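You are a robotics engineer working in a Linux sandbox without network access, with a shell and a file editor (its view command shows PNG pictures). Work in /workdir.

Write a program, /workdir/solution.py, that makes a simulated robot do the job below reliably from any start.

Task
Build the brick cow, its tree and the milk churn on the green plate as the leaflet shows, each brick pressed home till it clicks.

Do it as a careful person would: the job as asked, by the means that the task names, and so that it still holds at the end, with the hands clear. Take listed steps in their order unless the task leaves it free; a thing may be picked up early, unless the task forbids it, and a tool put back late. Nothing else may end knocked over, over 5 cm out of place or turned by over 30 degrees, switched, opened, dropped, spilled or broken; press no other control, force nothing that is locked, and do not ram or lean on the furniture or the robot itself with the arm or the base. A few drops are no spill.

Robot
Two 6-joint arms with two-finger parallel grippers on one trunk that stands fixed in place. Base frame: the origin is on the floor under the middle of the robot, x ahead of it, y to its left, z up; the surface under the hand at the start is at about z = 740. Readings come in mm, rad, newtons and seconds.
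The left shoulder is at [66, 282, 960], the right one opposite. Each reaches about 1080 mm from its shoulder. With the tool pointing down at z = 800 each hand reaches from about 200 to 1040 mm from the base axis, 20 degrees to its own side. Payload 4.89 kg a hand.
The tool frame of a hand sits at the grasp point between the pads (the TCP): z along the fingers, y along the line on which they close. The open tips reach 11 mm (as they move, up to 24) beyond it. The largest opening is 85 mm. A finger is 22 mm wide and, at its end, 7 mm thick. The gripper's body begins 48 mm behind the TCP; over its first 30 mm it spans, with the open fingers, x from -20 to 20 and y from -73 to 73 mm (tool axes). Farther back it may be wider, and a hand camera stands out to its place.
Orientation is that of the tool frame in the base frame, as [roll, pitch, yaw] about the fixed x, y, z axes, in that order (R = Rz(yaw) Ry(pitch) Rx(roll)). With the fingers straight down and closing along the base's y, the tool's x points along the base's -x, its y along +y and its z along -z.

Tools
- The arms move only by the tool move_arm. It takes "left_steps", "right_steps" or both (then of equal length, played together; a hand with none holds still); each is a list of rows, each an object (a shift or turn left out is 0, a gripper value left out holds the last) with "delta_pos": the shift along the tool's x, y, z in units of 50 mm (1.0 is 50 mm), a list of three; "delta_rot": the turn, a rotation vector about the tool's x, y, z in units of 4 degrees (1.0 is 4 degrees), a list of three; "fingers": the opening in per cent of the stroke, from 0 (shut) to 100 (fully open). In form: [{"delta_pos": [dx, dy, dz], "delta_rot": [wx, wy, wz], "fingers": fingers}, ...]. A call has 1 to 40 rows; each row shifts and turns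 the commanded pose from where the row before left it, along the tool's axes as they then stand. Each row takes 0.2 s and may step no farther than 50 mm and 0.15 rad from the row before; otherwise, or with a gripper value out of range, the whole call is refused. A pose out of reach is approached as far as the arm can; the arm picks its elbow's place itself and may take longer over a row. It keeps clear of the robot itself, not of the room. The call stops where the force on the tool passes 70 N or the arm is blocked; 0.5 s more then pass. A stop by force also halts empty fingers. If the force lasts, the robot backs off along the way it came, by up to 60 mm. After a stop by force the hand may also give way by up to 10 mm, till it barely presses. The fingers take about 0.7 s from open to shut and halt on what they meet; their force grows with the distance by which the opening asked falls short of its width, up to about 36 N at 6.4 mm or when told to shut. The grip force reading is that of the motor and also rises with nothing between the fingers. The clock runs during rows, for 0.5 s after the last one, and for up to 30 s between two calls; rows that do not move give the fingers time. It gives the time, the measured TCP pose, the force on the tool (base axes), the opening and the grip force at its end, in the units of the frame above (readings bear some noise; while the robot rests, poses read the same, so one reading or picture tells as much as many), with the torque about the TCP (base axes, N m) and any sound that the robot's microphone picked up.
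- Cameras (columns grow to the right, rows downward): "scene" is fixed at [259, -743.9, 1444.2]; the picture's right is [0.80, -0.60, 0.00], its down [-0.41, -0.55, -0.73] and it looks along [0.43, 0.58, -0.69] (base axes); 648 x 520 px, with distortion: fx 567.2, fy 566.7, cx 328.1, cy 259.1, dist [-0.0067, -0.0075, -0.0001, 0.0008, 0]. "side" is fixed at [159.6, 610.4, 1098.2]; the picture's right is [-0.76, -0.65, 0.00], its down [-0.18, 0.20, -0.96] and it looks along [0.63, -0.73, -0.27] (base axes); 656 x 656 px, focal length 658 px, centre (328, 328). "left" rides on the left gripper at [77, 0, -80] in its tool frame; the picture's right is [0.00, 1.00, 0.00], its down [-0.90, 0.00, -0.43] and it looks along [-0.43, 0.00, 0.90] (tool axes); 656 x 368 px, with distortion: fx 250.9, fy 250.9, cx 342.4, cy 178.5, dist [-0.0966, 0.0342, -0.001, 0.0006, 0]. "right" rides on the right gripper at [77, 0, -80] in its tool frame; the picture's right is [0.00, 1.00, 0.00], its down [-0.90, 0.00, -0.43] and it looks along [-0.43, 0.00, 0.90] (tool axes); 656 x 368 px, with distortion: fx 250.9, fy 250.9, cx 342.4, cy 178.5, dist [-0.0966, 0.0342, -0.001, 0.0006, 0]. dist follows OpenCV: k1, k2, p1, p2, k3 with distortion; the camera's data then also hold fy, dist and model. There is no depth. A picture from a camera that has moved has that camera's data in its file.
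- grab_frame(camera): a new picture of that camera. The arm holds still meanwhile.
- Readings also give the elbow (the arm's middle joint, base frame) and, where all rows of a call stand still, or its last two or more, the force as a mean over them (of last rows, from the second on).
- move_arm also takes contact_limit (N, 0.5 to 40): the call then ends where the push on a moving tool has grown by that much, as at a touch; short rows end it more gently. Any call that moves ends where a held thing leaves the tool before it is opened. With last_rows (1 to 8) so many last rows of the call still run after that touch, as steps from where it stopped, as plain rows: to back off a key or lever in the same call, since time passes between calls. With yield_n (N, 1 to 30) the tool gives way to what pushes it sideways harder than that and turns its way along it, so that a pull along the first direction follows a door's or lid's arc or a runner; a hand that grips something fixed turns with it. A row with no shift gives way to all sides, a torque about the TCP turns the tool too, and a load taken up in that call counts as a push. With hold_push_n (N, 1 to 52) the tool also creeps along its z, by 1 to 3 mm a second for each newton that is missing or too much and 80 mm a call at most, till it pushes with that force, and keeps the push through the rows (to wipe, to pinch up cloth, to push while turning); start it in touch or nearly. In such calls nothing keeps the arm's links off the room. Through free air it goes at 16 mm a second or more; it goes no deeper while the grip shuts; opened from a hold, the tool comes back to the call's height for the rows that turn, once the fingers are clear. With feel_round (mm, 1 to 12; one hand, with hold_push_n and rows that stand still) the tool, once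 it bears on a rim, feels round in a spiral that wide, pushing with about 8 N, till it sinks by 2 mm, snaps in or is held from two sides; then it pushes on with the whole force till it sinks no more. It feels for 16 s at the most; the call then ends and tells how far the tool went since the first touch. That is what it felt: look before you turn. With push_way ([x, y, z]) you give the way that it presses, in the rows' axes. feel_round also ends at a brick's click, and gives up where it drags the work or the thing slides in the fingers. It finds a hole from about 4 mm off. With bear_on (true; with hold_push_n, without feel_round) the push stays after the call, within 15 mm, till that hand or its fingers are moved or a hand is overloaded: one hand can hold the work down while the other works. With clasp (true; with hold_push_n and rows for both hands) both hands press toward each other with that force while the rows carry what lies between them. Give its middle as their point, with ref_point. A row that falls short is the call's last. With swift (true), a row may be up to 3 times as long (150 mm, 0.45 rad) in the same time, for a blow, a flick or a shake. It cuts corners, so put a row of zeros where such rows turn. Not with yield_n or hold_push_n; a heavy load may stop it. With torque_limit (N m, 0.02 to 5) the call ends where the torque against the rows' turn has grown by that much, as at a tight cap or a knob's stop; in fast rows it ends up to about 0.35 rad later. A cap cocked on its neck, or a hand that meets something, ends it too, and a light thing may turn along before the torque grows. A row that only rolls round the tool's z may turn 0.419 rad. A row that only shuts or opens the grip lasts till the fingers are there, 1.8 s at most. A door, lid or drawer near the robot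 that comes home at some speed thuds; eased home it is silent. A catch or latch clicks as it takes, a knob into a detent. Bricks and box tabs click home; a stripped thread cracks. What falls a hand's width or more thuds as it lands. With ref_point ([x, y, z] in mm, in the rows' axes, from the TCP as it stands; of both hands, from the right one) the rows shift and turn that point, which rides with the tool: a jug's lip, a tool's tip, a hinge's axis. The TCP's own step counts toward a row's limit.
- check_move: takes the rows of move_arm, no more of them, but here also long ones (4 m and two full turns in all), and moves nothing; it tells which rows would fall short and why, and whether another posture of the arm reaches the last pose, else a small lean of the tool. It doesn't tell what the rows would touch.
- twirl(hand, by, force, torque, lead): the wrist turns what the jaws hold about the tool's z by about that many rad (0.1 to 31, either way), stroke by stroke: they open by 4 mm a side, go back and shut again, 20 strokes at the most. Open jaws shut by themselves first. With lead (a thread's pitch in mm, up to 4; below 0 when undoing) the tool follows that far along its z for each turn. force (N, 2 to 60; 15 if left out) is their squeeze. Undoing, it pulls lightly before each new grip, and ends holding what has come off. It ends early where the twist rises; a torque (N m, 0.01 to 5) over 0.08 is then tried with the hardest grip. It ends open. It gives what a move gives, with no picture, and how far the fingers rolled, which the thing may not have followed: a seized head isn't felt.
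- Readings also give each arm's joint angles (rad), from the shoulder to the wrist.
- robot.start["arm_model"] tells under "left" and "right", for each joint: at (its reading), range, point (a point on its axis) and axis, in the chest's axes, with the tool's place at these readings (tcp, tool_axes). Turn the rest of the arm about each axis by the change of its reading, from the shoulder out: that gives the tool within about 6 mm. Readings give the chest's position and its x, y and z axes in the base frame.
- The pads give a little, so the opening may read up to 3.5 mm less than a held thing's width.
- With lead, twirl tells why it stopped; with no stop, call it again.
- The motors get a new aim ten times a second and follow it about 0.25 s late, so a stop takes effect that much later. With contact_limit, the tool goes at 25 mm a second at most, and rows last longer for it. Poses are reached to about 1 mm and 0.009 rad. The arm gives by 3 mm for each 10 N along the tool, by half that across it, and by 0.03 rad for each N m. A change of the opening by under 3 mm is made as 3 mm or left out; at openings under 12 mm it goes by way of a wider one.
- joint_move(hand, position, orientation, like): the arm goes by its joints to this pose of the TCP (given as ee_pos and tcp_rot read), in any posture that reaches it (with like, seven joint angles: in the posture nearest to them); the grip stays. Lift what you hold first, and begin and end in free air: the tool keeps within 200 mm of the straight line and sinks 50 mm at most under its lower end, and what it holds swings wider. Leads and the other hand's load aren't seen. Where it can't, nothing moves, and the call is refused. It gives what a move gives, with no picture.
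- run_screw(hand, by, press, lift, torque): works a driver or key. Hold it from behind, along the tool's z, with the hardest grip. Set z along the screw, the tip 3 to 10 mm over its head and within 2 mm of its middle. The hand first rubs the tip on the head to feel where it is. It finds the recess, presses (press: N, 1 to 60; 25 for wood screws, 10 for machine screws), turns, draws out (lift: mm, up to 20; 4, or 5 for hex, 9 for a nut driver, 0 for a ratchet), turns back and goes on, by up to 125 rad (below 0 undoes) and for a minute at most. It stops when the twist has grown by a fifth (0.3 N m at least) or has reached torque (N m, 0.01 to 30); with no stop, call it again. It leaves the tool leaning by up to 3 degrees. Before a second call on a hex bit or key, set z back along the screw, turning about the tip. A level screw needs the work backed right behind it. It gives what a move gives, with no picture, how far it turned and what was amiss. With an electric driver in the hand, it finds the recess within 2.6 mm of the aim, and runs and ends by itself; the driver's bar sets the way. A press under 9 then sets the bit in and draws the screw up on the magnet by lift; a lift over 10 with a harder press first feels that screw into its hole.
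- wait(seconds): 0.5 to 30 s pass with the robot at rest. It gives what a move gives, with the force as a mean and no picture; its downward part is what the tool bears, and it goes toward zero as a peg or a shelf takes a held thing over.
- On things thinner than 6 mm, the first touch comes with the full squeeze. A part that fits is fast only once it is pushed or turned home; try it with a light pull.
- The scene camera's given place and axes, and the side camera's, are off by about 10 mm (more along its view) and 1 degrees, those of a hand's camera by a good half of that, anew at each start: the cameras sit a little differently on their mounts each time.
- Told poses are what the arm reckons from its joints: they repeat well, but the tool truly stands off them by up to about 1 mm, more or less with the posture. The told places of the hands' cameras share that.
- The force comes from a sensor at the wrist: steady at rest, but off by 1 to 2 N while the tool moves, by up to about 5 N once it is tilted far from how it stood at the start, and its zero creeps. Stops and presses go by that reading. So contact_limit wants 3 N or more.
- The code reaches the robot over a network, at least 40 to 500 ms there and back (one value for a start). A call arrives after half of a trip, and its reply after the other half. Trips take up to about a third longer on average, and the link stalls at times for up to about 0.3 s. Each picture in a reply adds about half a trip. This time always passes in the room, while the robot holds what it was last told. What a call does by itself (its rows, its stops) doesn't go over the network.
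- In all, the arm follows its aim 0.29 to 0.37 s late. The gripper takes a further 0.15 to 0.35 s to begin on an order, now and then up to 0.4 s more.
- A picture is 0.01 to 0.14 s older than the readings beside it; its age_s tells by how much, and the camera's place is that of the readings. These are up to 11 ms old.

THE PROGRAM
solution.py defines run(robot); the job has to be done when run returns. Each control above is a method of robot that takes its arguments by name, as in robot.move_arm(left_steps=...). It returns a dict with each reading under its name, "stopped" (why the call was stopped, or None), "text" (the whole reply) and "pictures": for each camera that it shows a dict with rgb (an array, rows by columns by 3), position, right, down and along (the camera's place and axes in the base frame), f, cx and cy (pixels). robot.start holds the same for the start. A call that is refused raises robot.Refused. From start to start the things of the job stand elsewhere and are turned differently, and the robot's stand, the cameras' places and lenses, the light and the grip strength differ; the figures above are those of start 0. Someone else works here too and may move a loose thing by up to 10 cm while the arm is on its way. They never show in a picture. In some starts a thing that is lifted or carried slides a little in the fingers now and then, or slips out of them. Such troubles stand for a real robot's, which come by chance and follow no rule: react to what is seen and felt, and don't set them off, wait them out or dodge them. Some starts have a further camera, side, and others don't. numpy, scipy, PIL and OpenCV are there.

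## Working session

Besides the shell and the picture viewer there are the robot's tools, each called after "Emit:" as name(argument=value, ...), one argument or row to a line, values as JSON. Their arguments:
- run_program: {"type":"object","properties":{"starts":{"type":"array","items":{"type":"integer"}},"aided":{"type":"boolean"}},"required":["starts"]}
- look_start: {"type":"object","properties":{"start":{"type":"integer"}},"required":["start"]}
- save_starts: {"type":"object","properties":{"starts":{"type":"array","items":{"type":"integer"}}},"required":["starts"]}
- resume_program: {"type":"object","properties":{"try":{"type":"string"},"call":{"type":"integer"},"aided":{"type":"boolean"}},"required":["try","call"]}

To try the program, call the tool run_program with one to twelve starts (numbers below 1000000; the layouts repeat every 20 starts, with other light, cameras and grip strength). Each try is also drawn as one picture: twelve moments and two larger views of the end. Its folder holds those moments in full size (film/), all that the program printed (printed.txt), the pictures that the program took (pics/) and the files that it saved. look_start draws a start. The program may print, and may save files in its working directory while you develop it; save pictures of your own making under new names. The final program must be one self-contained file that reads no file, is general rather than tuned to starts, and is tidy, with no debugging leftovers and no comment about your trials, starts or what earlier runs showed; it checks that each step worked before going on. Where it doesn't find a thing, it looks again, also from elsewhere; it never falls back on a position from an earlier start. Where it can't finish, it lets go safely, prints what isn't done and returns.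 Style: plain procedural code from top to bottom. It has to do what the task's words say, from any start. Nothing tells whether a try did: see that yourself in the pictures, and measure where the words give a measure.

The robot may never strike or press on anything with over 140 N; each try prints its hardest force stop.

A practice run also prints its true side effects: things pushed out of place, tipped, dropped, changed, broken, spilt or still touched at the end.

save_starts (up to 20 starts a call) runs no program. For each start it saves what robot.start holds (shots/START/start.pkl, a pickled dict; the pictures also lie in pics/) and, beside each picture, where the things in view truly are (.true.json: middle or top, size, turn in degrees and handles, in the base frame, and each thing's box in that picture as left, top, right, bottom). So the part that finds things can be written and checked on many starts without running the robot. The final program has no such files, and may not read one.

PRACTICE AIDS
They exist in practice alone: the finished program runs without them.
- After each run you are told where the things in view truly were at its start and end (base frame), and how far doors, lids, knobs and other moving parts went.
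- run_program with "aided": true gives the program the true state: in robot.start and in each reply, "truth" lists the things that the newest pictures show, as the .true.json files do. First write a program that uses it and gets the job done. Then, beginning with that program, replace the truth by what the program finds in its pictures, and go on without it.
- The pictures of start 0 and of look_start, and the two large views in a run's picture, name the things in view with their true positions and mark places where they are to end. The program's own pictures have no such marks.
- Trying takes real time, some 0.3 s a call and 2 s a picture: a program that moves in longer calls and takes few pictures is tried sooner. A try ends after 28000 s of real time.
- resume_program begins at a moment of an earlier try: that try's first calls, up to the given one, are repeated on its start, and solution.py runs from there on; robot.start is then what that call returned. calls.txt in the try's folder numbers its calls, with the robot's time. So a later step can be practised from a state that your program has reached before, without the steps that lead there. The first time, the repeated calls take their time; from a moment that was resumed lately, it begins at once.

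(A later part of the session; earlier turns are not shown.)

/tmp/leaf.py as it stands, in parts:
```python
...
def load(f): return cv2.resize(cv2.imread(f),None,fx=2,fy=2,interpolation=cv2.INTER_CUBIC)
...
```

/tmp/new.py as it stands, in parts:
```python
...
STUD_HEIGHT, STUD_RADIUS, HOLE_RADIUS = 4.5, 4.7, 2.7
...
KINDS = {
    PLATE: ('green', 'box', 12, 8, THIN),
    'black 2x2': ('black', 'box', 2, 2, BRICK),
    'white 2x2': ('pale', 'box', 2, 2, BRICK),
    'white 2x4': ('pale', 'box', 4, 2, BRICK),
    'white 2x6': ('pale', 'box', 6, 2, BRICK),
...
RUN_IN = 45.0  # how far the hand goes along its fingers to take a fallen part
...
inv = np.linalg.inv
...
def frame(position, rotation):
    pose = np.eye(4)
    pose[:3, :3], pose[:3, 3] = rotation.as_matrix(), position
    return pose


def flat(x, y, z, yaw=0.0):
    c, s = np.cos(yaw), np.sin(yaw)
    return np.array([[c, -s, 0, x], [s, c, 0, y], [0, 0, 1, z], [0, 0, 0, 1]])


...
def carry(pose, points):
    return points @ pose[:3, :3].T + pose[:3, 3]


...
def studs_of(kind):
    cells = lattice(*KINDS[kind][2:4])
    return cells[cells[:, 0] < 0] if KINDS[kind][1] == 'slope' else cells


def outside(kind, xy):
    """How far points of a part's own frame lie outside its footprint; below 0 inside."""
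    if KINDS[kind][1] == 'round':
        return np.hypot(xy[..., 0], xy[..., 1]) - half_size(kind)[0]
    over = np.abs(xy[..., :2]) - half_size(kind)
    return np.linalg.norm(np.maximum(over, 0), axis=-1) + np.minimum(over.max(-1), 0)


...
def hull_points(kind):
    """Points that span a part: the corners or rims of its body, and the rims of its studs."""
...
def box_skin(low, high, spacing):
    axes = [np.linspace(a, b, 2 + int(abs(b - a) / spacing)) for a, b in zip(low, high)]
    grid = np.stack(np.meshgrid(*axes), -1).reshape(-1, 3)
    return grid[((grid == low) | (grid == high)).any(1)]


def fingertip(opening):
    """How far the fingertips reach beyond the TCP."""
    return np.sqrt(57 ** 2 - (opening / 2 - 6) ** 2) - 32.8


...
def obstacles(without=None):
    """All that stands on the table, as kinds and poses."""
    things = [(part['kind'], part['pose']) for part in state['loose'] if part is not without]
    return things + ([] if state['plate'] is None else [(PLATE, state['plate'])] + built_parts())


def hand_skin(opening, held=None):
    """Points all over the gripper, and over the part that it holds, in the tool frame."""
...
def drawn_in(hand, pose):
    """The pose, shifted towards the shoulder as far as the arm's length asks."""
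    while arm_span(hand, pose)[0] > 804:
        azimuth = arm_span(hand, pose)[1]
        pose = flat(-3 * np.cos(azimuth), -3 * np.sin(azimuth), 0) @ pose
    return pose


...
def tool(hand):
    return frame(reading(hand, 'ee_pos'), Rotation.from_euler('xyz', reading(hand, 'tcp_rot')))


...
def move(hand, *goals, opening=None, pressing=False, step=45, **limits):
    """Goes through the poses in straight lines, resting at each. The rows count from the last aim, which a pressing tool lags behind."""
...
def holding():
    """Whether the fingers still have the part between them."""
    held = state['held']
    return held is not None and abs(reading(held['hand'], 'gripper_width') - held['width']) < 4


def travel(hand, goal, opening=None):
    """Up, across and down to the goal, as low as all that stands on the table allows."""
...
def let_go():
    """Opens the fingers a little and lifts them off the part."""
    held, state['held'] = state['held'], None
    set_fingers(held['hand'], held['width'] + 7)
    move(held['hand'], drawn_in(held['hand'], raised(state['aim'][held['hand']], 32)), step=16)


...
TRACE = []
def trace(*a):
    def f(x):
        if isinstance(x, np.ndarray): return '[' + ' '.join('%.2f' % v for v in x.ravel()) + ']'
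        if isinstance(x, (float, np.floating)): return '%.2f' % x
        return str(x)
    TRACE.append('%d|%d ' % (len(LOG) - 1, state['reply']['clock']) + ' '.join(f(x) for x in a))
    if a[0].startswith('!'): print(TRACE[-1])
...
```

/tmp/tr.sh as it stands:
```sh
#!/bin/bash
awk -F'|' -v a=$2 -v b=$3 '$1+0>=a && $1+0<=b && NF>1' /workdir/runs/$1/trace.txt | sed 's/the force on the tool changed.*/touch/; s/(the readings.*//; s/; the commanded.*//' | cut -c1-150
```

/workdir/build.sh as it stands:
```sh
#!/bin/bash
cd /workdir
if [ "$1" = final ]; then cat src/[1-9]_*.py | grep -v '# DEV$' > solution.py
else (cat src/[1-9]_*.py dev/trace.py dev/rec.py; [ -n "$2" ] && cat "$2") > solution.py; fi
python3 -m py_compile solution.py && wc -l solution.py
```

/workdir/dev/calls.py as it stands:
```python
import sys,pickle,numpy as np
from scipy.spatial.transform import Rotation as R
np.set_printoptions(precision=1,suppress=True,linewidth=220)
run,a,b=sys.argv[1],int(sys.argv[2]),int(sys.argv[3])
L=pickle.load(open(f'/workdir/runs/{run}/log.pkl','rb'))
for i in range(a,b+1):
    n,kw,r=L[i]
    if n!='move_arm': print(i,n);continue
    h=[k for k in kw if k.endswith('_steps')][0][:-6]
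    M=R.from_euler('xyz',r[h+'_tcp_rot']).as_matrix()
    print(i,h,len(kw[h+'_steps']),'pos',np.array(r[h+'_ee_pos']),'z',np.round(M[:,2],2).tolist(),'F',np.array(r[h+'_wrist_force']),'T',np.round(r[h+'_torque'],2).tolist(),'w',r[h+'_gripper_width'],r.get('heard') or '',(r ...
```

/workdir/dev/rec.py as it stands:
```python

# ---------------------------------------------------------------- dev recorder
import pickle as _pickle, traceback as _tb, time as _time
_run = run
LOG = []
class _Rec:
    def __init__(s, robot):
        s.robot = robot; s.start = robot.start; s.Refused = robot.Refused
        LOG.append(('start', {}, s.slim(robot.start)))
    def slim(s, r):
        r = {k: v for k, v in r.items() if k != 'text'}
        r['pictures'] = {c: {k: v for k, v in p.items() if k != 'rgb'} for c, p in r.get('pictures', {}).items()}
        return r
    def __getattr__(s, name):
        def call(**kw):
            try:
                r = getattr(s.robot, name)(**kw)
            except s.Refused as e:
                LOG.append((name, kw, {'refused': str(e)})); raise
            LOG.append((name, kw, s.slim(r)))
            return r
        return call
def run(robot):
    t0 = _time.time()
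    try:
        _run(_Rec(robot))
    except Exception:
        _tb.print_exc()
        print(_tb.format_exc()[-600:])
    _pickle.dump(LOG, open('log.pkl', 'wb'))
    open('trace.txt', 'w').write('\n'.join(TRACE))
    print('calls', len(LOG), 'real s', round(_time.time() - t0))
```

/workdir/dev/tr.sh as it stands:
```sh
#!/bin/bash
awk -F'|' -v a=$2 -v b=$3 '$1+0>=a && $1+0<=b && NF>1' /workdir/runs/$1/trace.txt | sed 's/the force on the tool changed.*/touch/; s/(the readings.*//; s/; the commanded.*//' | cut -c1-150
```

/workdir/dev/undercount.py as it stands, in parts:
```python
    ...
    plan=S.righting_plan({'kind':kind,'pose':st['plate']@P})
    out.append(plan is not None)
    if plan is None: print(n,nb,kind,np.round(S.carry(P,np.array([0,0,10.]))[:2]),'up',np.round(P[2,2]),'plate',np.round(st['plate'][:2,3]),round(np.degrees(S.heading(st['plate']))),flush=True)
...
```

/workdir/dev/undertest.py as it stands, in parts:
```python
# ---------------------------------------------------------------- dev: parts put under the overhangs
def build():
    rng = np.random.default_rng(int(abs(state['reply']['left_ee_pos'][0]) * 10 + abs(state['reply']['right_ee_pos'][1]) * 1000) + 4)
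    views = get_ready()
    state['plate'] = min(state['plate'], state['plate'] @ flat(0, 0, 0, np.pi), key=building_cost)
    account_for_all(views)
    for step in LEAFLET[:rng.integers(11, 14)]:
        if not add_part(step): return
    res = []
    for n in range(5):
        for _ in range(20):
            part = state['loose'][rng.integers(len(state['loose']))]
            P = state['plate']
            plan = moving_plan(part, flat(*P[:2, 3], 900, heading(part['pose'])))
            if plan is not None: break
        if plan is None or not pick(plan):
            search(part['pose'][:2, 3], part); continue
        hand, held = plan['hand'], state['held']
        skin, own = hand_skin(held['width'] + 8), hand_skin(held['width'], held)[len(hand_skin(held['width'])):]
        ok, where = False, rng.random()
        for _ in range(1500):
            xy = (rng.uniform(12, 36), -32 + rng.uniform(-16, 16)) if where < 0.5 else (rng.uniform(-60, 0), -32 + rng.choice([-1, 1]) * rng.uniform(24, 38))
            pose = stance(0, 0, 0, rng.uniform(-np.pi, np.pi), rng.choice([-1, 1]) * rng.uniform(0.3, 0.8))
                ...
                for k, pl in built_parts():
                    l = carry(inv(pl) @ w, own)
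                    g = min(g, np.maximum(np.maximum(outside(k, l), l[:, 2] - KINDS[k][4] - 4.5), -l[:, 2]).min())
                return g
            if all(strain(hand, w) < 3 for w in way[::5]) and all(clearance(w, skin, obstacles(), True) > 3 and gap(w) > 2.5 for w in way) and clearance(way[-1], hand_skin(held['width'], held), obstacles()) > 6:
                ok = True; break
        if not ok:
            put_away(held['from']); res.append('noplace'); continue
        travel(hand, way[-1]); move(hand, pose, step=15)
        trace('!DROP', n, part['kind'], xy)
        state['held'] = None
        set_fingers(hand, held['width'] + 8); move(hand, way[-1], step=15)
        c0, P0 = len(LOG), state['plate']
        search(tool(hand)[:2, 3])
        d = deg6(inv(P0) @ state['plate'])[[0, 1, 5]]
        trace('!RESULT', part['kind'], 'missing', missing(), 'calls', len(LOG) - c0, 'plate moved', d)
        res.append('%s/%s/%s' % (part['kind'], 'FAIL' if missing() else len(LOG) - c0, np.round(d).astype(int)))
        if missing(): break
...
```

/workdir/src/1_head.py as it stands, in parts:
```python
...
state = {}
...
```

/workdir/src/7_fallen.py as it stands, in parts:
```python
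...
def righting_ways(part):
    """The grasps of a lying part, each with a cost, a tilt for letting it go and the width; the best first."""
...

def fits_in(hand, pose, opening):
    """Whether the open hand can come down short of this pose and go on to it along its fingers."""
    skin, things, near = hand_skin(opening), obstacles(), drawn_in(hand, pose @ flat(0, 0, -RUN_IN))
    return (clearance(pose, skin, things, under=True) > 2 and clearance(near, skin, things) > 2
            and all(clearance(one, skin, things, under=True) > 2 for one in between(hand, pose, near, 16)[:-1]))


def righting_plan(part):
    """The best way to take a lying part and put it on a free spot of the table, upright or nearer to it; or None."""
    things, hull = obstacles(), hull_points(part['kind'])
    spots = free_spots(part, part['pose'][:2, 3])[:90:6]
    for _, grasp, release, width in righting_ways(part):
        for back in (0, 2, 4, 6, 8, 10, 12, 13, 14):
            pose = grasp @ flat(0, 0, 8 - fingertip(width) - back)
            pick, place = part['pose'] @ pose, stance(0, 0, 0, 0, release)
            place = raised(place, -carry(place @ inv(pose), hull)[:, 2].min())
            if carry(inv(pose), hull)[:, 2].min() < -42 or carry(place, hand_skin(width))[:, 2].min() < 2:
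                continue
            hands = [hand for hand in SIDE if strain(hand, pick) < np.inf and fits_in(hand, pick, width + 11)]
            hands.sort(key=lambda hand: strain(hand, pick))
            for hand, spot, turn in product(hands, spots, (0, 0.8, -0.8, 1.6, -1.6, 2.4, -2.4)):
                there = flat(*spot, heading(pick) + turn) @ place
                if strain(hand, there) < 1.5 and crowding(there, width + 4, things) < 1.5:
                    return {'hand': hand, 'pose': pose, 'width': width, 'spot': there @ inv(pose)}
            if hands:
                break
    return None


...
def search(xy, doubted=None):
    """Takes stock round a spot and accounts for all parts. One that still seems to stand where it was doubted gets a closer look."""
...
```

```bash
cd /workdir && cat > dev/platetruth.py <<'E'
import sys,pickle,numpy as np
run,a,b=sys.argv[1],int(sys.argv[2]),int(sys.argv[3]); names=sys.argv[4:] or ['green']
L=pickle.load(open(f'/workdir/runs/{run}/log.pkl','rb'));last=None
for i in range(a,b+1):
    t=L[i][2].get('truth')
    if t:
        t=t.get('things') if isinstance(t,dict) else t
        s=[(x['name'][:16],np.round(x['centre']).tolist(),round(x['yaw']),round(x['tilt'])) for x in t if any(n in x['name'] for n in names)]
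        if s!=last: print(i,s)
        last=s
E
dev/tr.sh 031_start149 612 650; python3 dev/calls.py 031_start149 612 626; python3 dev/platetruth.py 031_start149 560 650 green "brown two-by-four"; echo; dev/tr.sh 031_start157 549 670;  python3 dev/calls.py 031_start157 549 560; python3 dev/calls.py 031_start157 594 606; python3 dev/platetruth.py 031_start157 520 670 green "white two-by-four brick" pink
```

```text
612|970 !lying grey round [616.00 54.00 759.47] 8.82 misfit 12.27 centre [617.00 54.55 755.61] up [-0.16 0.98 -0.07] x [-0.18 0.04 0.98]
612|970 !righting right width 31.80 approach [0.12 -0.70 -0.71] release [0.56 -0.44 -0.71] up [0.06 -0.04 1.00] at [590.11 102.08 740.59]
616|986 reached [-0.28 -0.95 -0.59 0.22 0.21 0.10]
617|988 pinched 31.60
617|988 draw out [-2.89 17.44 24.68] 10 plain 10
620|1001 reply None stopped in row 13 (right hand): touch
620|1001 set down [0.80 0.62 1.01 0.14 0.19 0.23] [0.80 0.00 1.20]
636|1020 !plate found [543.00 -13.00 739.47 0.00 0.00 166.92]
648|1032 stock 2 7 of 7 []
648|1032 !RESULT grey round missing [] calls 60 plate moved [50.69 -35.75 -27.51]
612 grab_frame
613 left 22 pos [500.4 540.4 998.7] z [-0.0, -0.0, -1.0] F [ 1.1 -1.1  0. ] T [0.14, 0.14, 0.05] w 85.1  
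614 right 19 pos [607.   99.  851.7] z [0.12, -0.7, -0.71] F [ 0.1 -0.2  0.9] T [0.14, 0.04, 0.01] w 54.3  
615 right 3 pos [609.9 100.1 801.2] z [0.12, -0.7, -0.7] F [-0.5  0.3  0.1] T [0.0, -0.04, 0.06] w 54.3  
616 right 11 pos [615.6  68.8 769.5] z [0.12, -0.7, -0.7] F [0.  0.  1.1] T [0.12, 0.06, 0.01] w 54.3  
617 right 1 pos [615.7  68.8 769.6] z [0.12, -0.7, -0.71] F [-0.6 -0.1  0.7] T [0.09, -0.03, 0.07] w 31.6  
618 right 6 pos [612.1  84.9 793.9] z [0.12, -0.7, -0.71] F [-0.3 -0.4 -0.2] T [0.03, -0.01, 0.03] w 31.6  
619 right 32 pos [580.4 110.  811.3] z [0.55, -0.44, -0.71] F [ 0.8 -0.9  0.6] T [0.12, 0.14, 0.03] w 31.6  
620 right 13 pos [580.5 110.4 764.8] z [0.55, -0.44, -0.71] F [0.8 0.  1.2] T [0.04, 0.15, -0.05] w 31.6  stopped in row 13 (right hand): the force on the tool change
621 right 1 pos [580.5 110.4 764.8] z [0.55, -0.44, -0.71] F [ 1.4 -0.3  0.7] T [0.07, 0.21, -0.07] w 38.4  
622 right 4 pos [580.5 110.3 796.5] z [0.55, -0.44, -0.71] F [ 0.7 -0.2  0.6] T [0.07, 0.13, -0.04] w 38.4  
623 right 3 pos [580.6 110.  846.4] z [0.55, -0.44, -0.71] F [ 0.1 -0.4  0.2] T [0.07, 0.04, 0.01] w 38.4  
624 right 3 pos [580.4 110.2 899.9] z [0.55, -0.44, -0.71] F [ 1.7 -0.9 -0.3] T [0.08, 0.16, -0.07] w 38.4  
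625 right 9 pos [ 530.9 -114.9  941.1] z [0.0, 0.0, -1.0] F [-0.4 -0.4 -1.2] T [0.05, -0.05, -0.01] w 85.1  
626 grab_frame
560 [('green base plate', [549.0, 38.0, 745.0], 179, 0), ('brown two-by-fou', [583.0, 237.0, 752.0], 115, 0)]
585 [('green base plate', [549.0, 36.0, 745.0], 179, 0), ('brown two-by-fou', [583.0, 237.0, 752.0], 115, 0)]
586 [('green base plate', [547.0, -10.0, 745.0], 166, 0), ('brown two-by-fou', [583.0, 237.0, 752.0], 115, 0)]
587 [('green base plate', [543.0, -13.0, 745.0], 167, 0), ('brown two-by-fou', [583.0, 237.0, 752.0], 115, 0)]

549|868 !lying pink slope [528.00 -138.00 759.70] 9.66 misfit 4.73 centre [532.87 -135.79 763.44] up [0.04 -0.05 1.00] x [-0.65 0.76 0.06]
549|868 !righting right width 31.80 approach [0.32 -0.38 -0.87] release [0.32 -0.38 -0.87] up [0.04 -0.05 1.00] at [588.66 -40.22 740.73]
553|883 reached [0.18 -0.11 -0.16 0.00 -0.09 0.10]
570|906 !plate found [562.00 -176.00 739.70 0.00 0.00 174.16]
582|919 stock 0 8 of 9 ['pink slope']
582|919 !voted pink slope [548.00 -134.00 743.70] 3.90
594|940 !lying pink slope [540.00 -134.00 755.70] 8.42 misfit 3.85 centre [544.31 -135.25 764.00] up [-0.02 0.06 1.00] x [-0.46 0.88 -0.06]
594|940 !righting left width 31.80 approach [0.65 0.29 -0.71] release [0.31 -0.64 -0.71] up [0.01 -0.01 1.00] at [588.42 -47.24 739.89]
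598|957 reached [-0.43 0.22 0.29 -0.06 0.06 0.14]
599|959 pinched 23.90
599|959 draw out [-35.36 35.36 13.00] 10 plain -11.63
600|962 reply None stopped in row 9 (left hand): the held thing left the tool
616|985 !plate found [532.00 -129.00 739.70 0.00 0.00 165.98]
628|997 stock 1 7 of 9 ['pink slope', 'lime 2x2']
628|997 !voted pink slope [520.00 -78.00 743.70] 3.66
640|1018 !lying pink slope [516.00 -82.00 751.70] 8.37 misfit 3.06 centre [519.26 -82.76 764.07] up [-0.03 0.05 1.00] x [-0.17 0.98 -0.05]
640|1018 !righting right width 31.80 approach [0.70 0.08 -0.71] release [0.70 0.12 -0.71] up [-0.02 -0.00 1.00] at [515.07 32.59 739.97]
643|1029 reached [0.89 -0.23 0.03 -0.19 0.11 -0.04]
644|1030 reply pop, pop None
644|1030 pinched 31.90
644|1030 draw out [-35.36 35.36 13.00] 10 plain -9.59
647|1041 reply None stopped in row 13 (right hand): touch
647|1041 set down [-1.80 0.24 -0.45 0.03 -0.32 -0.18] [1.60 1.00 0.80]
663|1059 !plate found [532.00 -129.00 739.70 0.00 0.00 165.52]
549 grab_frame
550 right 2 pos [ 537.5 -129.7  900.1] z [-0.24, -0.51, -0.82] F [ 0.  -0.8 -0.1] T [0.09, 0.02, 0.07] w 85.3  
551 right 36 pos [ 509.4 -108.3  877. ] z [0.32, -0.38, -0.87] F [1.5 0.5 0.1] T [-0.1, 0.18, -0.02] w 54.0  
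552 right 3 pos [ 509.3 -107.7  826.9] z [0.32, -0.38, -0.87] F [ 0.8  0.7 -0.5] T [-0.15, 0.06, 0.03] w 54.0  
553 right 10 pos [ 523.8 -125.   788.2] z [0.32, -0.38, -0.87] F [ 0.8  1.  -0.1] T [-0.15, 0.09, 0.01] w 54.0  
554 right 1 pos [ 523.7 -124.8  787.7] z [0.33, -0.38, -0.87] F [1.  0.5 0.6] T [-0.05, 0.13, 0.0] w 0.0  
555 right 1 pos [ 523.7 -124.7  787.9] z [0.33, -0.38, -0.87] F [1.2 0.7 0.5] T [-0.1, 0.17, -0.02] w 53.5  
556 right 6 pos [ 508.8 -107.9  826.4] z [0.33, -0.38, -0.87] F [ 1.3  0.2 -0.8] T [-0.11, 0.1, -0.01] w 53.5  
557 right 3 pos [ 509.  -108.   876.9] z [0.33, -0.38, -0.87] F [ 0.8  0.4 -0.9] T [-0.14, 0.05, 0.03] w 53.5  
558 right 2 pos [ 509.1 -107.9  884.4] z [0.33, -0.38, -0.87] F [ 1.4  1.3 -0.7] T [-0.22, 0.14, -0.07] w 53.5  
559 right 19 pos [ 483.  -253.3  930.9] z [0.01, -0.01, -1.0] F [-0.7  0.2  0.3] T [-0.04, -0.08, -0.02] w 85.3  
560 grab_frame
594 grab_frame
595 right 17 pos [ 500.8 -539.5 1000.1] z [-0.0, -0.0, -1.0] F [-0.5  0.2  0.5] T [-0.03, -0.06, -0.02] w 85.3  
596 left 24 pos [ 498.1 -155.9  864.3] z [0.65, 0.3, -0.7] F [-1.2  3.2  2.3] T [-0.41, 0.14, -0.34] w 53.5  
597 left 3 pos [ 498.1 -156.2  815. ] z [0.65, 0.29, -0.7] F [-1.6  3.7  2. ] T [-0.46, 0.06, -0.4] w 53.5  
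598 left 10 pos [ 526.7 -143.5  782.8] z [0.65, 0.29, -0.71] F [-1.8  3.3  1.9] T [-0.43, 0.02, -0.39] w 53.5  
599 left 1 pos [ 527.  -144.3  788.2] z [0.65, 0.3, -0.7] F [-3.  3. 12.] T [-0.17, 0.09, -0.35] w 23.9  
600 left 9 pos [ 491.5 -108.   796.8] z [0.64, 0.29, -0.71] F [-1.6  2.5  2.2] T [-0.35, 0.08, -0.31] w 3.1  stopped in row 9 (left hand): the held thing left the tool; 
601 left 1 pos [ 491.6 -107.9  796.4] z [0.64, 0.29, -0.71] F [-1.4  2.7  1.7] T [-0.33, 0.06, -0.29] w 30.9  
602 left 4 pos [ 491.6 -107.7  828.2] z [0.64, 0.29, -0.71] F [-0.5  3.4  0.8] T [-0.36, 0.06, -0.35] w 30.9  
603 left 3 pos [ 491.4 -107.6  878.6] z [0.64, 0.29, -0.71] F [-1.5  3.   1.2] T [-0.37, 0.0, -0.37] w 30.9  
604 left 24 pos [ 499.7  540.  1000.1] z [-0.0, 0.0, -1.0] F [-0.6  0.2 -1.5] T [-0.01, -0.05, -0.02] w 30.9  
605 right 8 pos [ 492.6 -256.2  930. ] z [-0.0, -0.0, -1.0] F [-0.6 -0.5  0.3] T [0.06, -0.08, -0.01] w 85.3  
606 grab_frame
520 [('green base plate', [553.0, -174.0, 745.0], -5, 0), ('white two-by-fou', [556.0, -142.0, 854.0], 175, 0), ('pink two-by-two ', [599.0, -662.0, 752.0], 155, 0)]
521 [('green base plate', [553.0, -174.0, 745.0], -5, 0), ('white two-by-fou', [556.0, -142.0, 854.0], 175, 0), ('pink two-by-two ', [599.0, -661.0, 783.0], 156, 0)]
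522 [('green base plate', [553.0, -174.0, 745.0], -5, 0), ('white two-by-fou', [556.0, -142.0, 854.0], 175, 0), ('pink two-by-two ', [481.0, -73.0, 844.0], 130, 42)]
523 [('green base plate', [553.0, -174.0, 745.0], -5, 0), ('white two-by-fou', [556.0, -142.0, 854.0], 175, 0), ('pink two-by-two ', [524.0, -126.0, 772.0], 130, 42)]
524 [('green base plate', [553.0, -174.0, 745.0], -5, 0), ('white two-by-fou', [556.0, -142.0, 854.0], 175, 0), ('pink two-by-two ', [532.0, -135.0, 762.0], 130, 0)]
554 [('green base plate', [562.0, -176.0, 745.0], -6, 0), ('white two-by-fou', [565.0, -144.0, 854.0], 174, 0), ('pink two-by-two ', [544.0, -134.0, 762.0], 119, 0)]
555 [('green base plate', [562.0, -176.0, 745.0], -6, 0), ('white two-by-fou', [565.0, -144.0, 854.0], 174, 0), ('pink two-by-two ', [543.0, -135.0, 762.0], 119, 0)]
599 [('green base plate', [562.0, -176.0, 745.0], -6, 0), ('white two-by-fou', [565.0, -144.0, 854.0], 174, 0), ('pink two-by-two ', [543.0, -133.0, 765.0], 118, 10)]
600 [('green base plate', [533.0, -137.0, 745.0], -10, 0), ('white two-by-fou', [539.0, -105.0, 854.0], 170, 0), ('pink two-by-two ', [517.0, -92.0, 762.0], 104, 0)]
602 [('green base plate', [536.0, -137.0, 745.0], -10, 0), ('white two-by-fou', [542.0, -106.0, 854.0], 170, 0), ('pink two-by-two ', [520.0, -92.0, 762.0], 104, 0)]
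603 [('green base plate', [532.0, -129.0, 745.0], -14, 0), ('white two-by-fou', [541.0, -98.0, 855.0], 166, 2), ('pink two-by-two ', [518.0, -83.0, 762.0], 100, 0)]
644 [('green base plate', [532.0, -129.0, 745.0], -14, 0), ('white two-by-fou', [541.0, -98.0, 855.0], 166, 2), ('pink two-by-two ', [519.0, -83.0, 763.0], 101, 1)]
645 [('green base plate', [532.0, -129.0, 745.0], -14, 0), ('white two-by-fou', [541.0, -98.0, 855.0], 166, 2), ('pink two-by-two ', [484.0, -48.0, 775.0], 101, 2)]
646 [('green base plate', [532.0, -129.0, 745.0], -14, 0), ('white two-by-fou', [541.0, -98.0, 855.0], 166, 2), ('pink two-by-two ', [515.0, 33.0, 795.0], 100, 1)]
647 [('green base plate', [532.0, -129.0, 745.0], -14, 0), ('white two-by-fou', [541.0, -98.0, 855.0], 166, 2), ('pink two-by-two ', [516.0, 33.0, 752.0], 101, 1)]
648 [('green base plate', [532.0, -129.0, 745.0], -14, 0), ('white two-by-fou', [541.0, -98.0, 855.0], 166, 2), ('pink two-by-two ', [516.0, 33.0, 752.0], 101, 0)]
```

```bash
cd /workdir && python3 dev/platetruth.py 031_start149 380 562 green "brown two-by-four"; dev/tr.sh 031_start149 385 545 | grep -v "press\|hover" | cut -c1-140
```

```text
380 [('green base plate', [601.0, -35.0, 745.0], -165, 0), ('brown two-by-fou', [609.0, 0.0, 873.0], -75, 0)]
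461 [('green base plate', [548.0, 112.0, 745.0], -176, 0), ('brown two-by-fou', [563.0, 142.0, 877.0], -87, 15)]
462 [('green base plate', [548.0, 112.0, 745.0], -176, 0), ('brown two-by-fou', [562.0, 142.0, 877.0], -87, 15)]
463 [('green base plate', [542.0, 123.0, 745.0], -177, 0), ('brown two-by-fou', [557.0, 155.0, 876.0], -87, 5)]
478 [('green base plate', [549.0, 38.0, 745.0], 179, 0), ('brown two-by-fou', [566.0, 85.0, 877.0], -92, 45)]
479 [('green base plate', [549.0, 38.0, 745.0], 179, 0), ('brown two-by-fou', [566.0, 86.0, 877.0], -92, 44)]
480 [('green base plate', [549.0, 38.0, 745.0], 179, 0), ('brown two-by-fou', [583.0, 237.0, 752.0], 115, 0)]
387|601 gripped 15.70 42.00 off [0.91 0.05 0.12 0.03 0.10 0.05] seen [0.60 -0.06 0.00] 0.87 free [0.76 -0.02 -0.62]
390|611 !DROP 0 yellow round (-17.233415943537473, np.float64(-69.81958872186483))
392|615 !search [589.10 90.20]
404|628 stock 0 6 of 7 ['yellow round']
404|628 !voted yellow round [587.25 47.11 743.47] 2.37
416|649 !lying yellow round [587.25 47.11 743.47] 5.09 misfit 5.43 centre [585.66 49.50 748.50] up [-0.24 0.97 0.04] x [-0.97 -0.24 -0.06]
416|649 !righting right width 15.73 approach [0.17 -0.69 -0.71] release [0.69 0.15 -0.71] up [-0.04 -0.01 1.00] at [557.18 93.81 739.81]
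420|663 reached [0.21 0.36 -0.37 -0.15 -0.19 0.06]
421|664 pinched 15.70
421|664 draw out [-4.33 17.14 24.68] 10 plain 10
424|676 reply None stopped in row 13 (right hand): touch
424|676 set down [-0.50 0.16 0.42 0.11 0.08 0.02] [0.50 -0.20 2.10]
440|695 !plate found [601.00 -35.00 739.47 -0.00 -0.00 -165.59]
452|707 stock 1 7 of 7 []
452|707 !RESULT yellow round missing [] calls 60 plate moved [0.27 0.04 -0.41]
454|712 sight brown round scan 0.88 fit 0.98 moved [0.10 0.08 -0.38 0.67]
458|719 gripped 31.60 43.00 off [-0.10 -0.20 0.37 -0.04 -0.18 0.16] seen [0.40 0.06 0.09] 0.96 free [1.19 -0.61 -1.00]
460|724 reply thud stopped in row 14 (right hand): the held thing left the tool
461|730 reply pop None
461|730 !DROP 1 brown round (-47.28737168724136, np.float64(-68.60369178578266))
463|734 !search [616.30 108.30]
476|749 stock 1 6 of 7 ['brown round']
476|749 !voted brown round [548.00 162.00 771.47] 1.17
489|776 !lying brown round [540.00 198.00 743.47] 0.59 misfit 25.07 centre [548.92 186.33 752.51] up [-0.85 0.53 -0.01] x [-0.53 -0.85 -0.01
541|837 stock 2 6 of 7 ['brown round']
541|837 !voted brown round [624.00 -350.00 759.47] 7.07
```

```bash
cd /workdir && python3 - <<'E'
p='src/7_fallen.py'
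s=open(p).read()
s=s.replace('''def fits_in(hand''','''def gets_hold(kind, pose, gap):
    """Whether both pads, closing to this gap at a pose in the part's frame, meet the part with more than their rims."""
    height, tip = KINDS[kind][4], fingertip(gap)
    pads = np.array([carry(pose, box_skin((-9, y, tip - 24), (9, y, tip - 2.5), 2)) for y in (-gap / 2, gap / 2)])
    roof = height - (KINDS[kind][1] == 'slope') * np.maximum(pads[..., 0], 0)
    roof += STUD_HEIGHT * (np.linalg.norm(pads[..., None, :2] - studs_of(kind), axis=-1).min(-1) < STUD_RADIUS)
    return ((outside(kind, pads) < 0) & (pads[..., 2] > 0) & (pads[..., 2] < np.maximum(roof, 4))).any(1).all()


def fits_in(hand''')
s=s.replace('''    for _, grasp, release, width in righting_ways(part):
        for back in (0, 2, 4, 6, 8, 10, 12, 13, 14):
            pose = grasp @ flat(0, 0, 8 - fingertip(width) - back)
''','''    for slack, (_, grasp, release, width) in product((1.2, 10), righting_ways(part)):
        for back in (0, 2, 4, 6, 8, 10, 12, 13, 14):
            pose = grasp @ flat(0, 0, 8 - fingertip(width) - back)
            if not gets_hold(part['kind'], pose, width - slack):
                break
''')
s=s.replace("return {'hand': hand, 'pose': pose, 'width': width, 'spot': there @ inv(pose)}","trace('righting slack', slack, 'back', back)  # DEV\n                    return {'hand': hand, 'pose': pose, 'width': width, 'spot': there @ inv(pose)}")
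open(p,'w').write(s)
E
cat src/[1-9]_*.py dev/trace.py > /tmp/new.py; cat dev/trace.py
cat > /tmp/open.py <<'E'
import sys,importlib,numpy as np,time
sys.path.insert(0,'/tmp')
from scipy.spatial.transform import Rotation as R
import old,new
for S in (old,new):
    st=S.state
    st.update(skins={},table=740.,held=None,loose=[],failed=[],busy='right',built=[],plate=S.flat(700,250,740))
    st['foot']=np.full(len(S.GRID_Y),1010.)
    wa=np.zeros((len(S.GRID_X),len(S.GRID_Y)));wa[(S.GRID_X>480)&(S.GRID_X<900),:]=100;wa[:,abs(S.GRID_Y)>450]=0;st['work area']=wa
rng=np.random.default_rng(0)
for kind in old.KINDS:
    if kind==old.PLATE or kind in('black 2x2','brown 2x2','brown 2x4','grey round','red 2x3','lime 2x2'): continue
    faces=[(90,0),(0,-90),(180,0)]+[(-90,0),(0,135)]*(old.KINDS[kind][1]=='slope')
    for face in faces:
      for rep in range(2):
        P=old.frame((650,-200,0),R.from_euler('xyz',(*face,rng.uniform(0,360)),degrees=True));P[2,3]=740-old.carry(P,old.hull_points(kind))[:,2].min()
        pl=[S.righting_plan({'kind':kind,'pose':P}) for S in (old,new)]
        same=all(p is not None for p in pl) and np.allclose(pl[0]['pose'],pl[1]['pose'],atol=.01)
        if not same or 'slack 10' in new.TRACE[-1]:
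            print(kind,face,'same' if same else 'DIFF',new.TRACE[-1],[None if p is None else (round(p['width'],1),np.round((P@p['pose'])[2,2],2),np.round(p['spot'][2,2],2)) for p in pl],flush=True)
E
timeout 550 python3 /tmp/open.py
```

```text
TRACE = []
def trace(*a):
    def f(x):
        if isinstance(x, np.ndarray): return '[' + ' '.join('%.2f' % v for v in x.ravel()) + ']'
        if isinstance(x, (float, np.floating)): return '%.2f' % x
        return str(x)
    TRACE.append('%d|%d ' % (len(LOG) - 1, state['reply']['clock']) + ' '.join(f(x) for x in a))
    if a[0].startswith('!'): print(TRACE[-1])
def deg6(T): return six_of(T) * [1, 1, 1, 57.3, 57.3, 57.3]Traceback (most recent call last):
  File "/tmp/open.py", line 17, in <module>
    pl=[S.righting_plan({'kind':kind,'pose':P}) for S in (old,new)]
        ~~~~~~~~~~~~~~~^^^^^^^^^^^^^^^^^^^^^^^^
  File "/tmp/new.py", line 1610, in righting_plan
    trace('righting slack', slack, 'back', back)  # DEV
    ~~~~~^^^^^^^^^^^^^^^^^^^^^^^^^^^^^^^^^^^^^^^
  File "/tmp/new.py", line 1778, in trace
    TRACE.append('%d|%d ' % (len(LOG) - 1, state['reply']['clock']) + ' '.join(f(x) for x in a))
                                 ^^^
NameError: name 'LOG' is not defined
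```

```bash
cd /workdir && sed -i "s/^import old,new/import old,new\nnew.LOG=[];new.state['reply']={'clock':0}/" /tmp/open.py && sed -i "s/^st=S.state/st=S.state;S.LOG=[];st['reply']={'clock':0}/; s/^    out.append(plan is not None)/    out.append(plan is not None)\n    if plan is not None and 'slack 10' in S.TRACE[-1]: print('  loose hold',n,kind,S.TRACE[-1])/" dev/undercount.py && (timeout 550 python3 dev/undercount.py new 100 > /tmp/n.txt &) ; timeout 550 python3 /tmp/open.py; sleep 100; cat /tmp/n.txt
```

```text
white 2x2 (180, 0) DIFF -1|0 righting slack 1.20 back 2 [(np.float64(31.8), np.float64(-0.71), np.float64(0.0)), (np.float64(31.8), np.float64(-0.71), np.float64(0.0))]
white 2x2 (180, 0) DIFF -1|0 righting slack 1.20 back 2 [(np.float64(31.8), np.float64(-0.71), np.float64(0.0)), (np.float64(31.8), np.float64(-0.71), np.float64(0.0))]
white 2x4 (180, 0) DIFF -1|0 righting slack 1.20 back 2 [(np.float64(31.8), np.float64(-0.71), np.float64(0.0)), (np.float64(31.8), np.float64(-0.71), np.float64(0.0))]
white 2x4 (180, 0) DIFF -1|0 righting slack 1.20 back 2 [(np.float64(31.8), np.float64(-0.71), np.float64(0.0)), (np.float64(31.8), np.float64(-0.71), np.float64(0.0))]
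white 2x6 (180, 0) DIFF -1|0 righting slack 1.20 back 2 [(np.float64(31.8), np.float64(-0.71), np.float64(0.0)), (np.float64(31.8), np.float64(-0.71), np.float64(0.0))]
white 2x6 (180, 0) DIFF -1|0 righting slack 1.20 back 2 [(np.float64(31.8), np.float64(-0.71), np.float64(0.0)), (np.float64(31.8), np.float64(-0.71), np.float64(0.0))]
brown 2x3 (180, 0) DIFF -1|0 righting slack 1.20 back 2 [(np.float64(31.8), np.float64(-0.71), np.float64(0.0)), (np.float64(31.8), np.float64(-0.71), np.float64(0.0))]
brown 2x3 (180, 0) DIFF -1|0 righting slack 1.20 back 2 [(np.float64(31.8), np.float64(-0.71), np.float64(0.0)), (np.float64(31.8), np.float64(-0.71), np.float64(0.0))]
brown round (180, 0) DIFF -1|0 righting slack 1.20 back 2 [(np.float64(31.4), np.float64(-0.71), np.float64(0.0)), (np.float64(31.4), np.float64(-0.71), np.float64(0.0))]
brown round (180, 0) DIFF -1|0 righting slack 1.20 back 2 [(np.float64(31.4), np.float64(-0.71), np.float64(0.0)), (np.float64(31.4), np.float64(-0.71), np.float64(0.0))]
pink slope (90, 0) DIFF -1|0 righting slack 1.20 back 0 [(np.float64(31.8), np.float64(-0.71), np.float64(1.0)), (np.float64(31.8), np.float64(-0.71), np.float64(0.97))]
pink slope (90, 0) DIFF -1|0 righting slack 1.20 back 0 [(np.float64(31.8), np.float64(-0.71), np.float64(1.0)), (np.float64(31.8), np.float64(-0.71), np.float64(0.97))]
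pink slope (180, 0) DIFF -1|0 righting slack 1.20 back 2 [(np.float64(31.8), np.float64(-0.71), np.float64(0.0)), (np.float64(31.8), np.float64(-0.71), np.float64(0.0))]
pink slope (180, 0) DIFF -1|0 righting slack 1.20 back 2 [(np.float64(31.8), np.float64(-0.71), np.float64(0.0)), (np.float64(31.8), np.float64(-0.71), np.float64(0.0))]
pink slope (-90, 0) DIFF -1|0 righting slack 1.20 back 0 [(np.float64(31.8), np.float64(-0.71), np.float64(1.0)), (np.float64(31.8), np.float64(-0.71), np.float64(0.97))]
pink slope (-90, 0) DIFF -1|0 righting slack 1.20 back 0 [(np.float64(31.8), np.float64(-0.71), np.float64(1.0)), (np.float64(31.8), np.float64(-0.71), np.float64(0.97))]
lime 4x4 plate (180, 0) DIFF -1|0 righting slack 1.20 back 10 [(np.float64(63.8), np.float64(-0.71), np.float64(0.0)), (np.float64(63.8), np.float64(-0.71), np.float64(0.0))]
lime 4x4 plate (180, 0) DIFF -1|0 righting slack 1.20 back 10 [(np.float64(63.8), np.float64(-0.71), np.float64(0.0)), (np.float64(63.8), np.float64(-0.71), np.float64(0.0))]
  loose hold 24 pink slope -1|0 righting slack 10 back 8
27 12 pink slope [-38.   2.] up 1.0 plate [ 762. -158.] -93
```

```bash
cd /workdir && pkill -f undercount; cat /tmp/n.txt; python3 - <<'E'
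p='src/7_fallen.py'
s=open(p).read()
s=s.replace('''    skin, things, near = hand_skin(opening), obstacles(), drawn_in(hand, pose @ flat(0, 0, -RUN_IN))
''','''    skin, things = np.vstack([hand_skin(opening), hand_skin(opening - 7)]), obstacles()
    near = drawn_in(hand, pose @ flat(0, 0, -RUN_IN))
''')
open(p,'w').write(s)
E
cat src/[1-9]_*.py dev/trace.py > /tmp/new.py; timeout 550 python3 /tmp/open.py; python3 - <<'E'
exec(open('/tmp/open.py').read().split('rng=')[0])
np.set_printoptions(precision=2,suppress=True)
kind='pink slope'
P=old.frame((650,-200,0),R.from_euler('xyz',(90,0,30),degrees=True));P[2,3]=740-old.carry(P,old.hull_points(kind))[:,2].min()
for S in (old,new):
    p=S.righting_plan({'kind':kind,'pose':P});print(p['pose'],p['spot'][2], [new.gets_hold(kind,p['pose'],31.8-s) for s in (1.2,3,5,10)])
E
```

```text
  loose hold 24 pink slope -1|0 righting slack 10 back 8
27 12 pink slope [-38.   2.] up 1.0 plate [ 762. -158.] -93
43 13 yellow round [-51. -49.] up -1.0 plate [ 724. -218.] -7
pink slope (90, 0) DIFF -1|0 righting slack 1.20 back 0 [(np.float64(31.8), np.float64(-0.71), np.float64(1.0)), (np.float64(31.8), np.float64(-0.71), np.float64(0.97))]
pink slope (90, 0) DIFF -1|0 righting slack 1.20 back 0 [(np.float64(31.8), np.float64(-0.71), np.float64(1.0)), (np.float64(31.8), np.float64(-0.71), np.float64(0.97))]
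pink slope (-90, 0) DIFF -1|0 righting slack 1.20 back 0 [(np.float64(31.8), np.float64(-0.71), np.float64(1.0)), (np.float64(31.8), np.float64(-0.71), np.float64(0.97))]
pink slope (-90, 0) DIFF -1|0 righting slack 1.20 back 0 [(np.float64(31.8), np.float64(-0.71), np.float64(1.0)), (np.float64(31.8), np.float64(-0.71), np.float64(0.97))]
[[ 0.    1.   -0.    0.  ]
 [ 0.71 -0.   -0.71 15.09]
 [-0.71  0.   -0.71 26.94]
 [ 0.    0.    0.    1.  ]] [ -0.  -0.   1. 740.] [np.False_, np.False_, np.True_, np.True_]
[[ 0.    1.   -0.    0.  ]
 [ 0.71 -0.   -0.71 10.84]
 [-0.71  0.   -0.71 22.69]
 [ 0.    0.    0.    1.  ]] [ -0.     0.26   0.97 744.12] [np.True_, np.True_, np.True_, np.True_]
```

```bash
cd /workdir && python3 - <<'E'
p='dev/undertest.py'
s=open(p).read()
s=s.replace("def build():","_trace = trace\ndef trace(*a):\n    _trace(*(('*' + a[0][1:],) + a[1:] if a[0].startswith('!') else a))\ndef build():")
s=s.replace("        travel(hand, way[-1]); move(hand, pose, step=15)\n","        if not (travel(hand, way[-1]) and holding()):\n            let_go(); search(tool(hand)[:2, 3]); res.append('fell'); continue\n        move(hand, pose, step=15)\n")
s=s.replace("            part = state['loose'][rng.integers(len(state['loose']))]\n","            part = state['loose'][rng.integers(len(state['loose']))]\n            slopes = [p for p in state['loose'] if p['kind'] == 'pink slope']\n            part = slopes[0] if slopes and rng.random() < 0.4 else part\n")
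s=s.replace("rng.integers(11, 14)","rng.choice([11, 12, 12, 13])").replace("+ 4)\n    views","+ 5)\n    views")
open(p,'w').write(s)
E
./build.sh dev dev/undertest.py
```

```text
1869 solution.py
```

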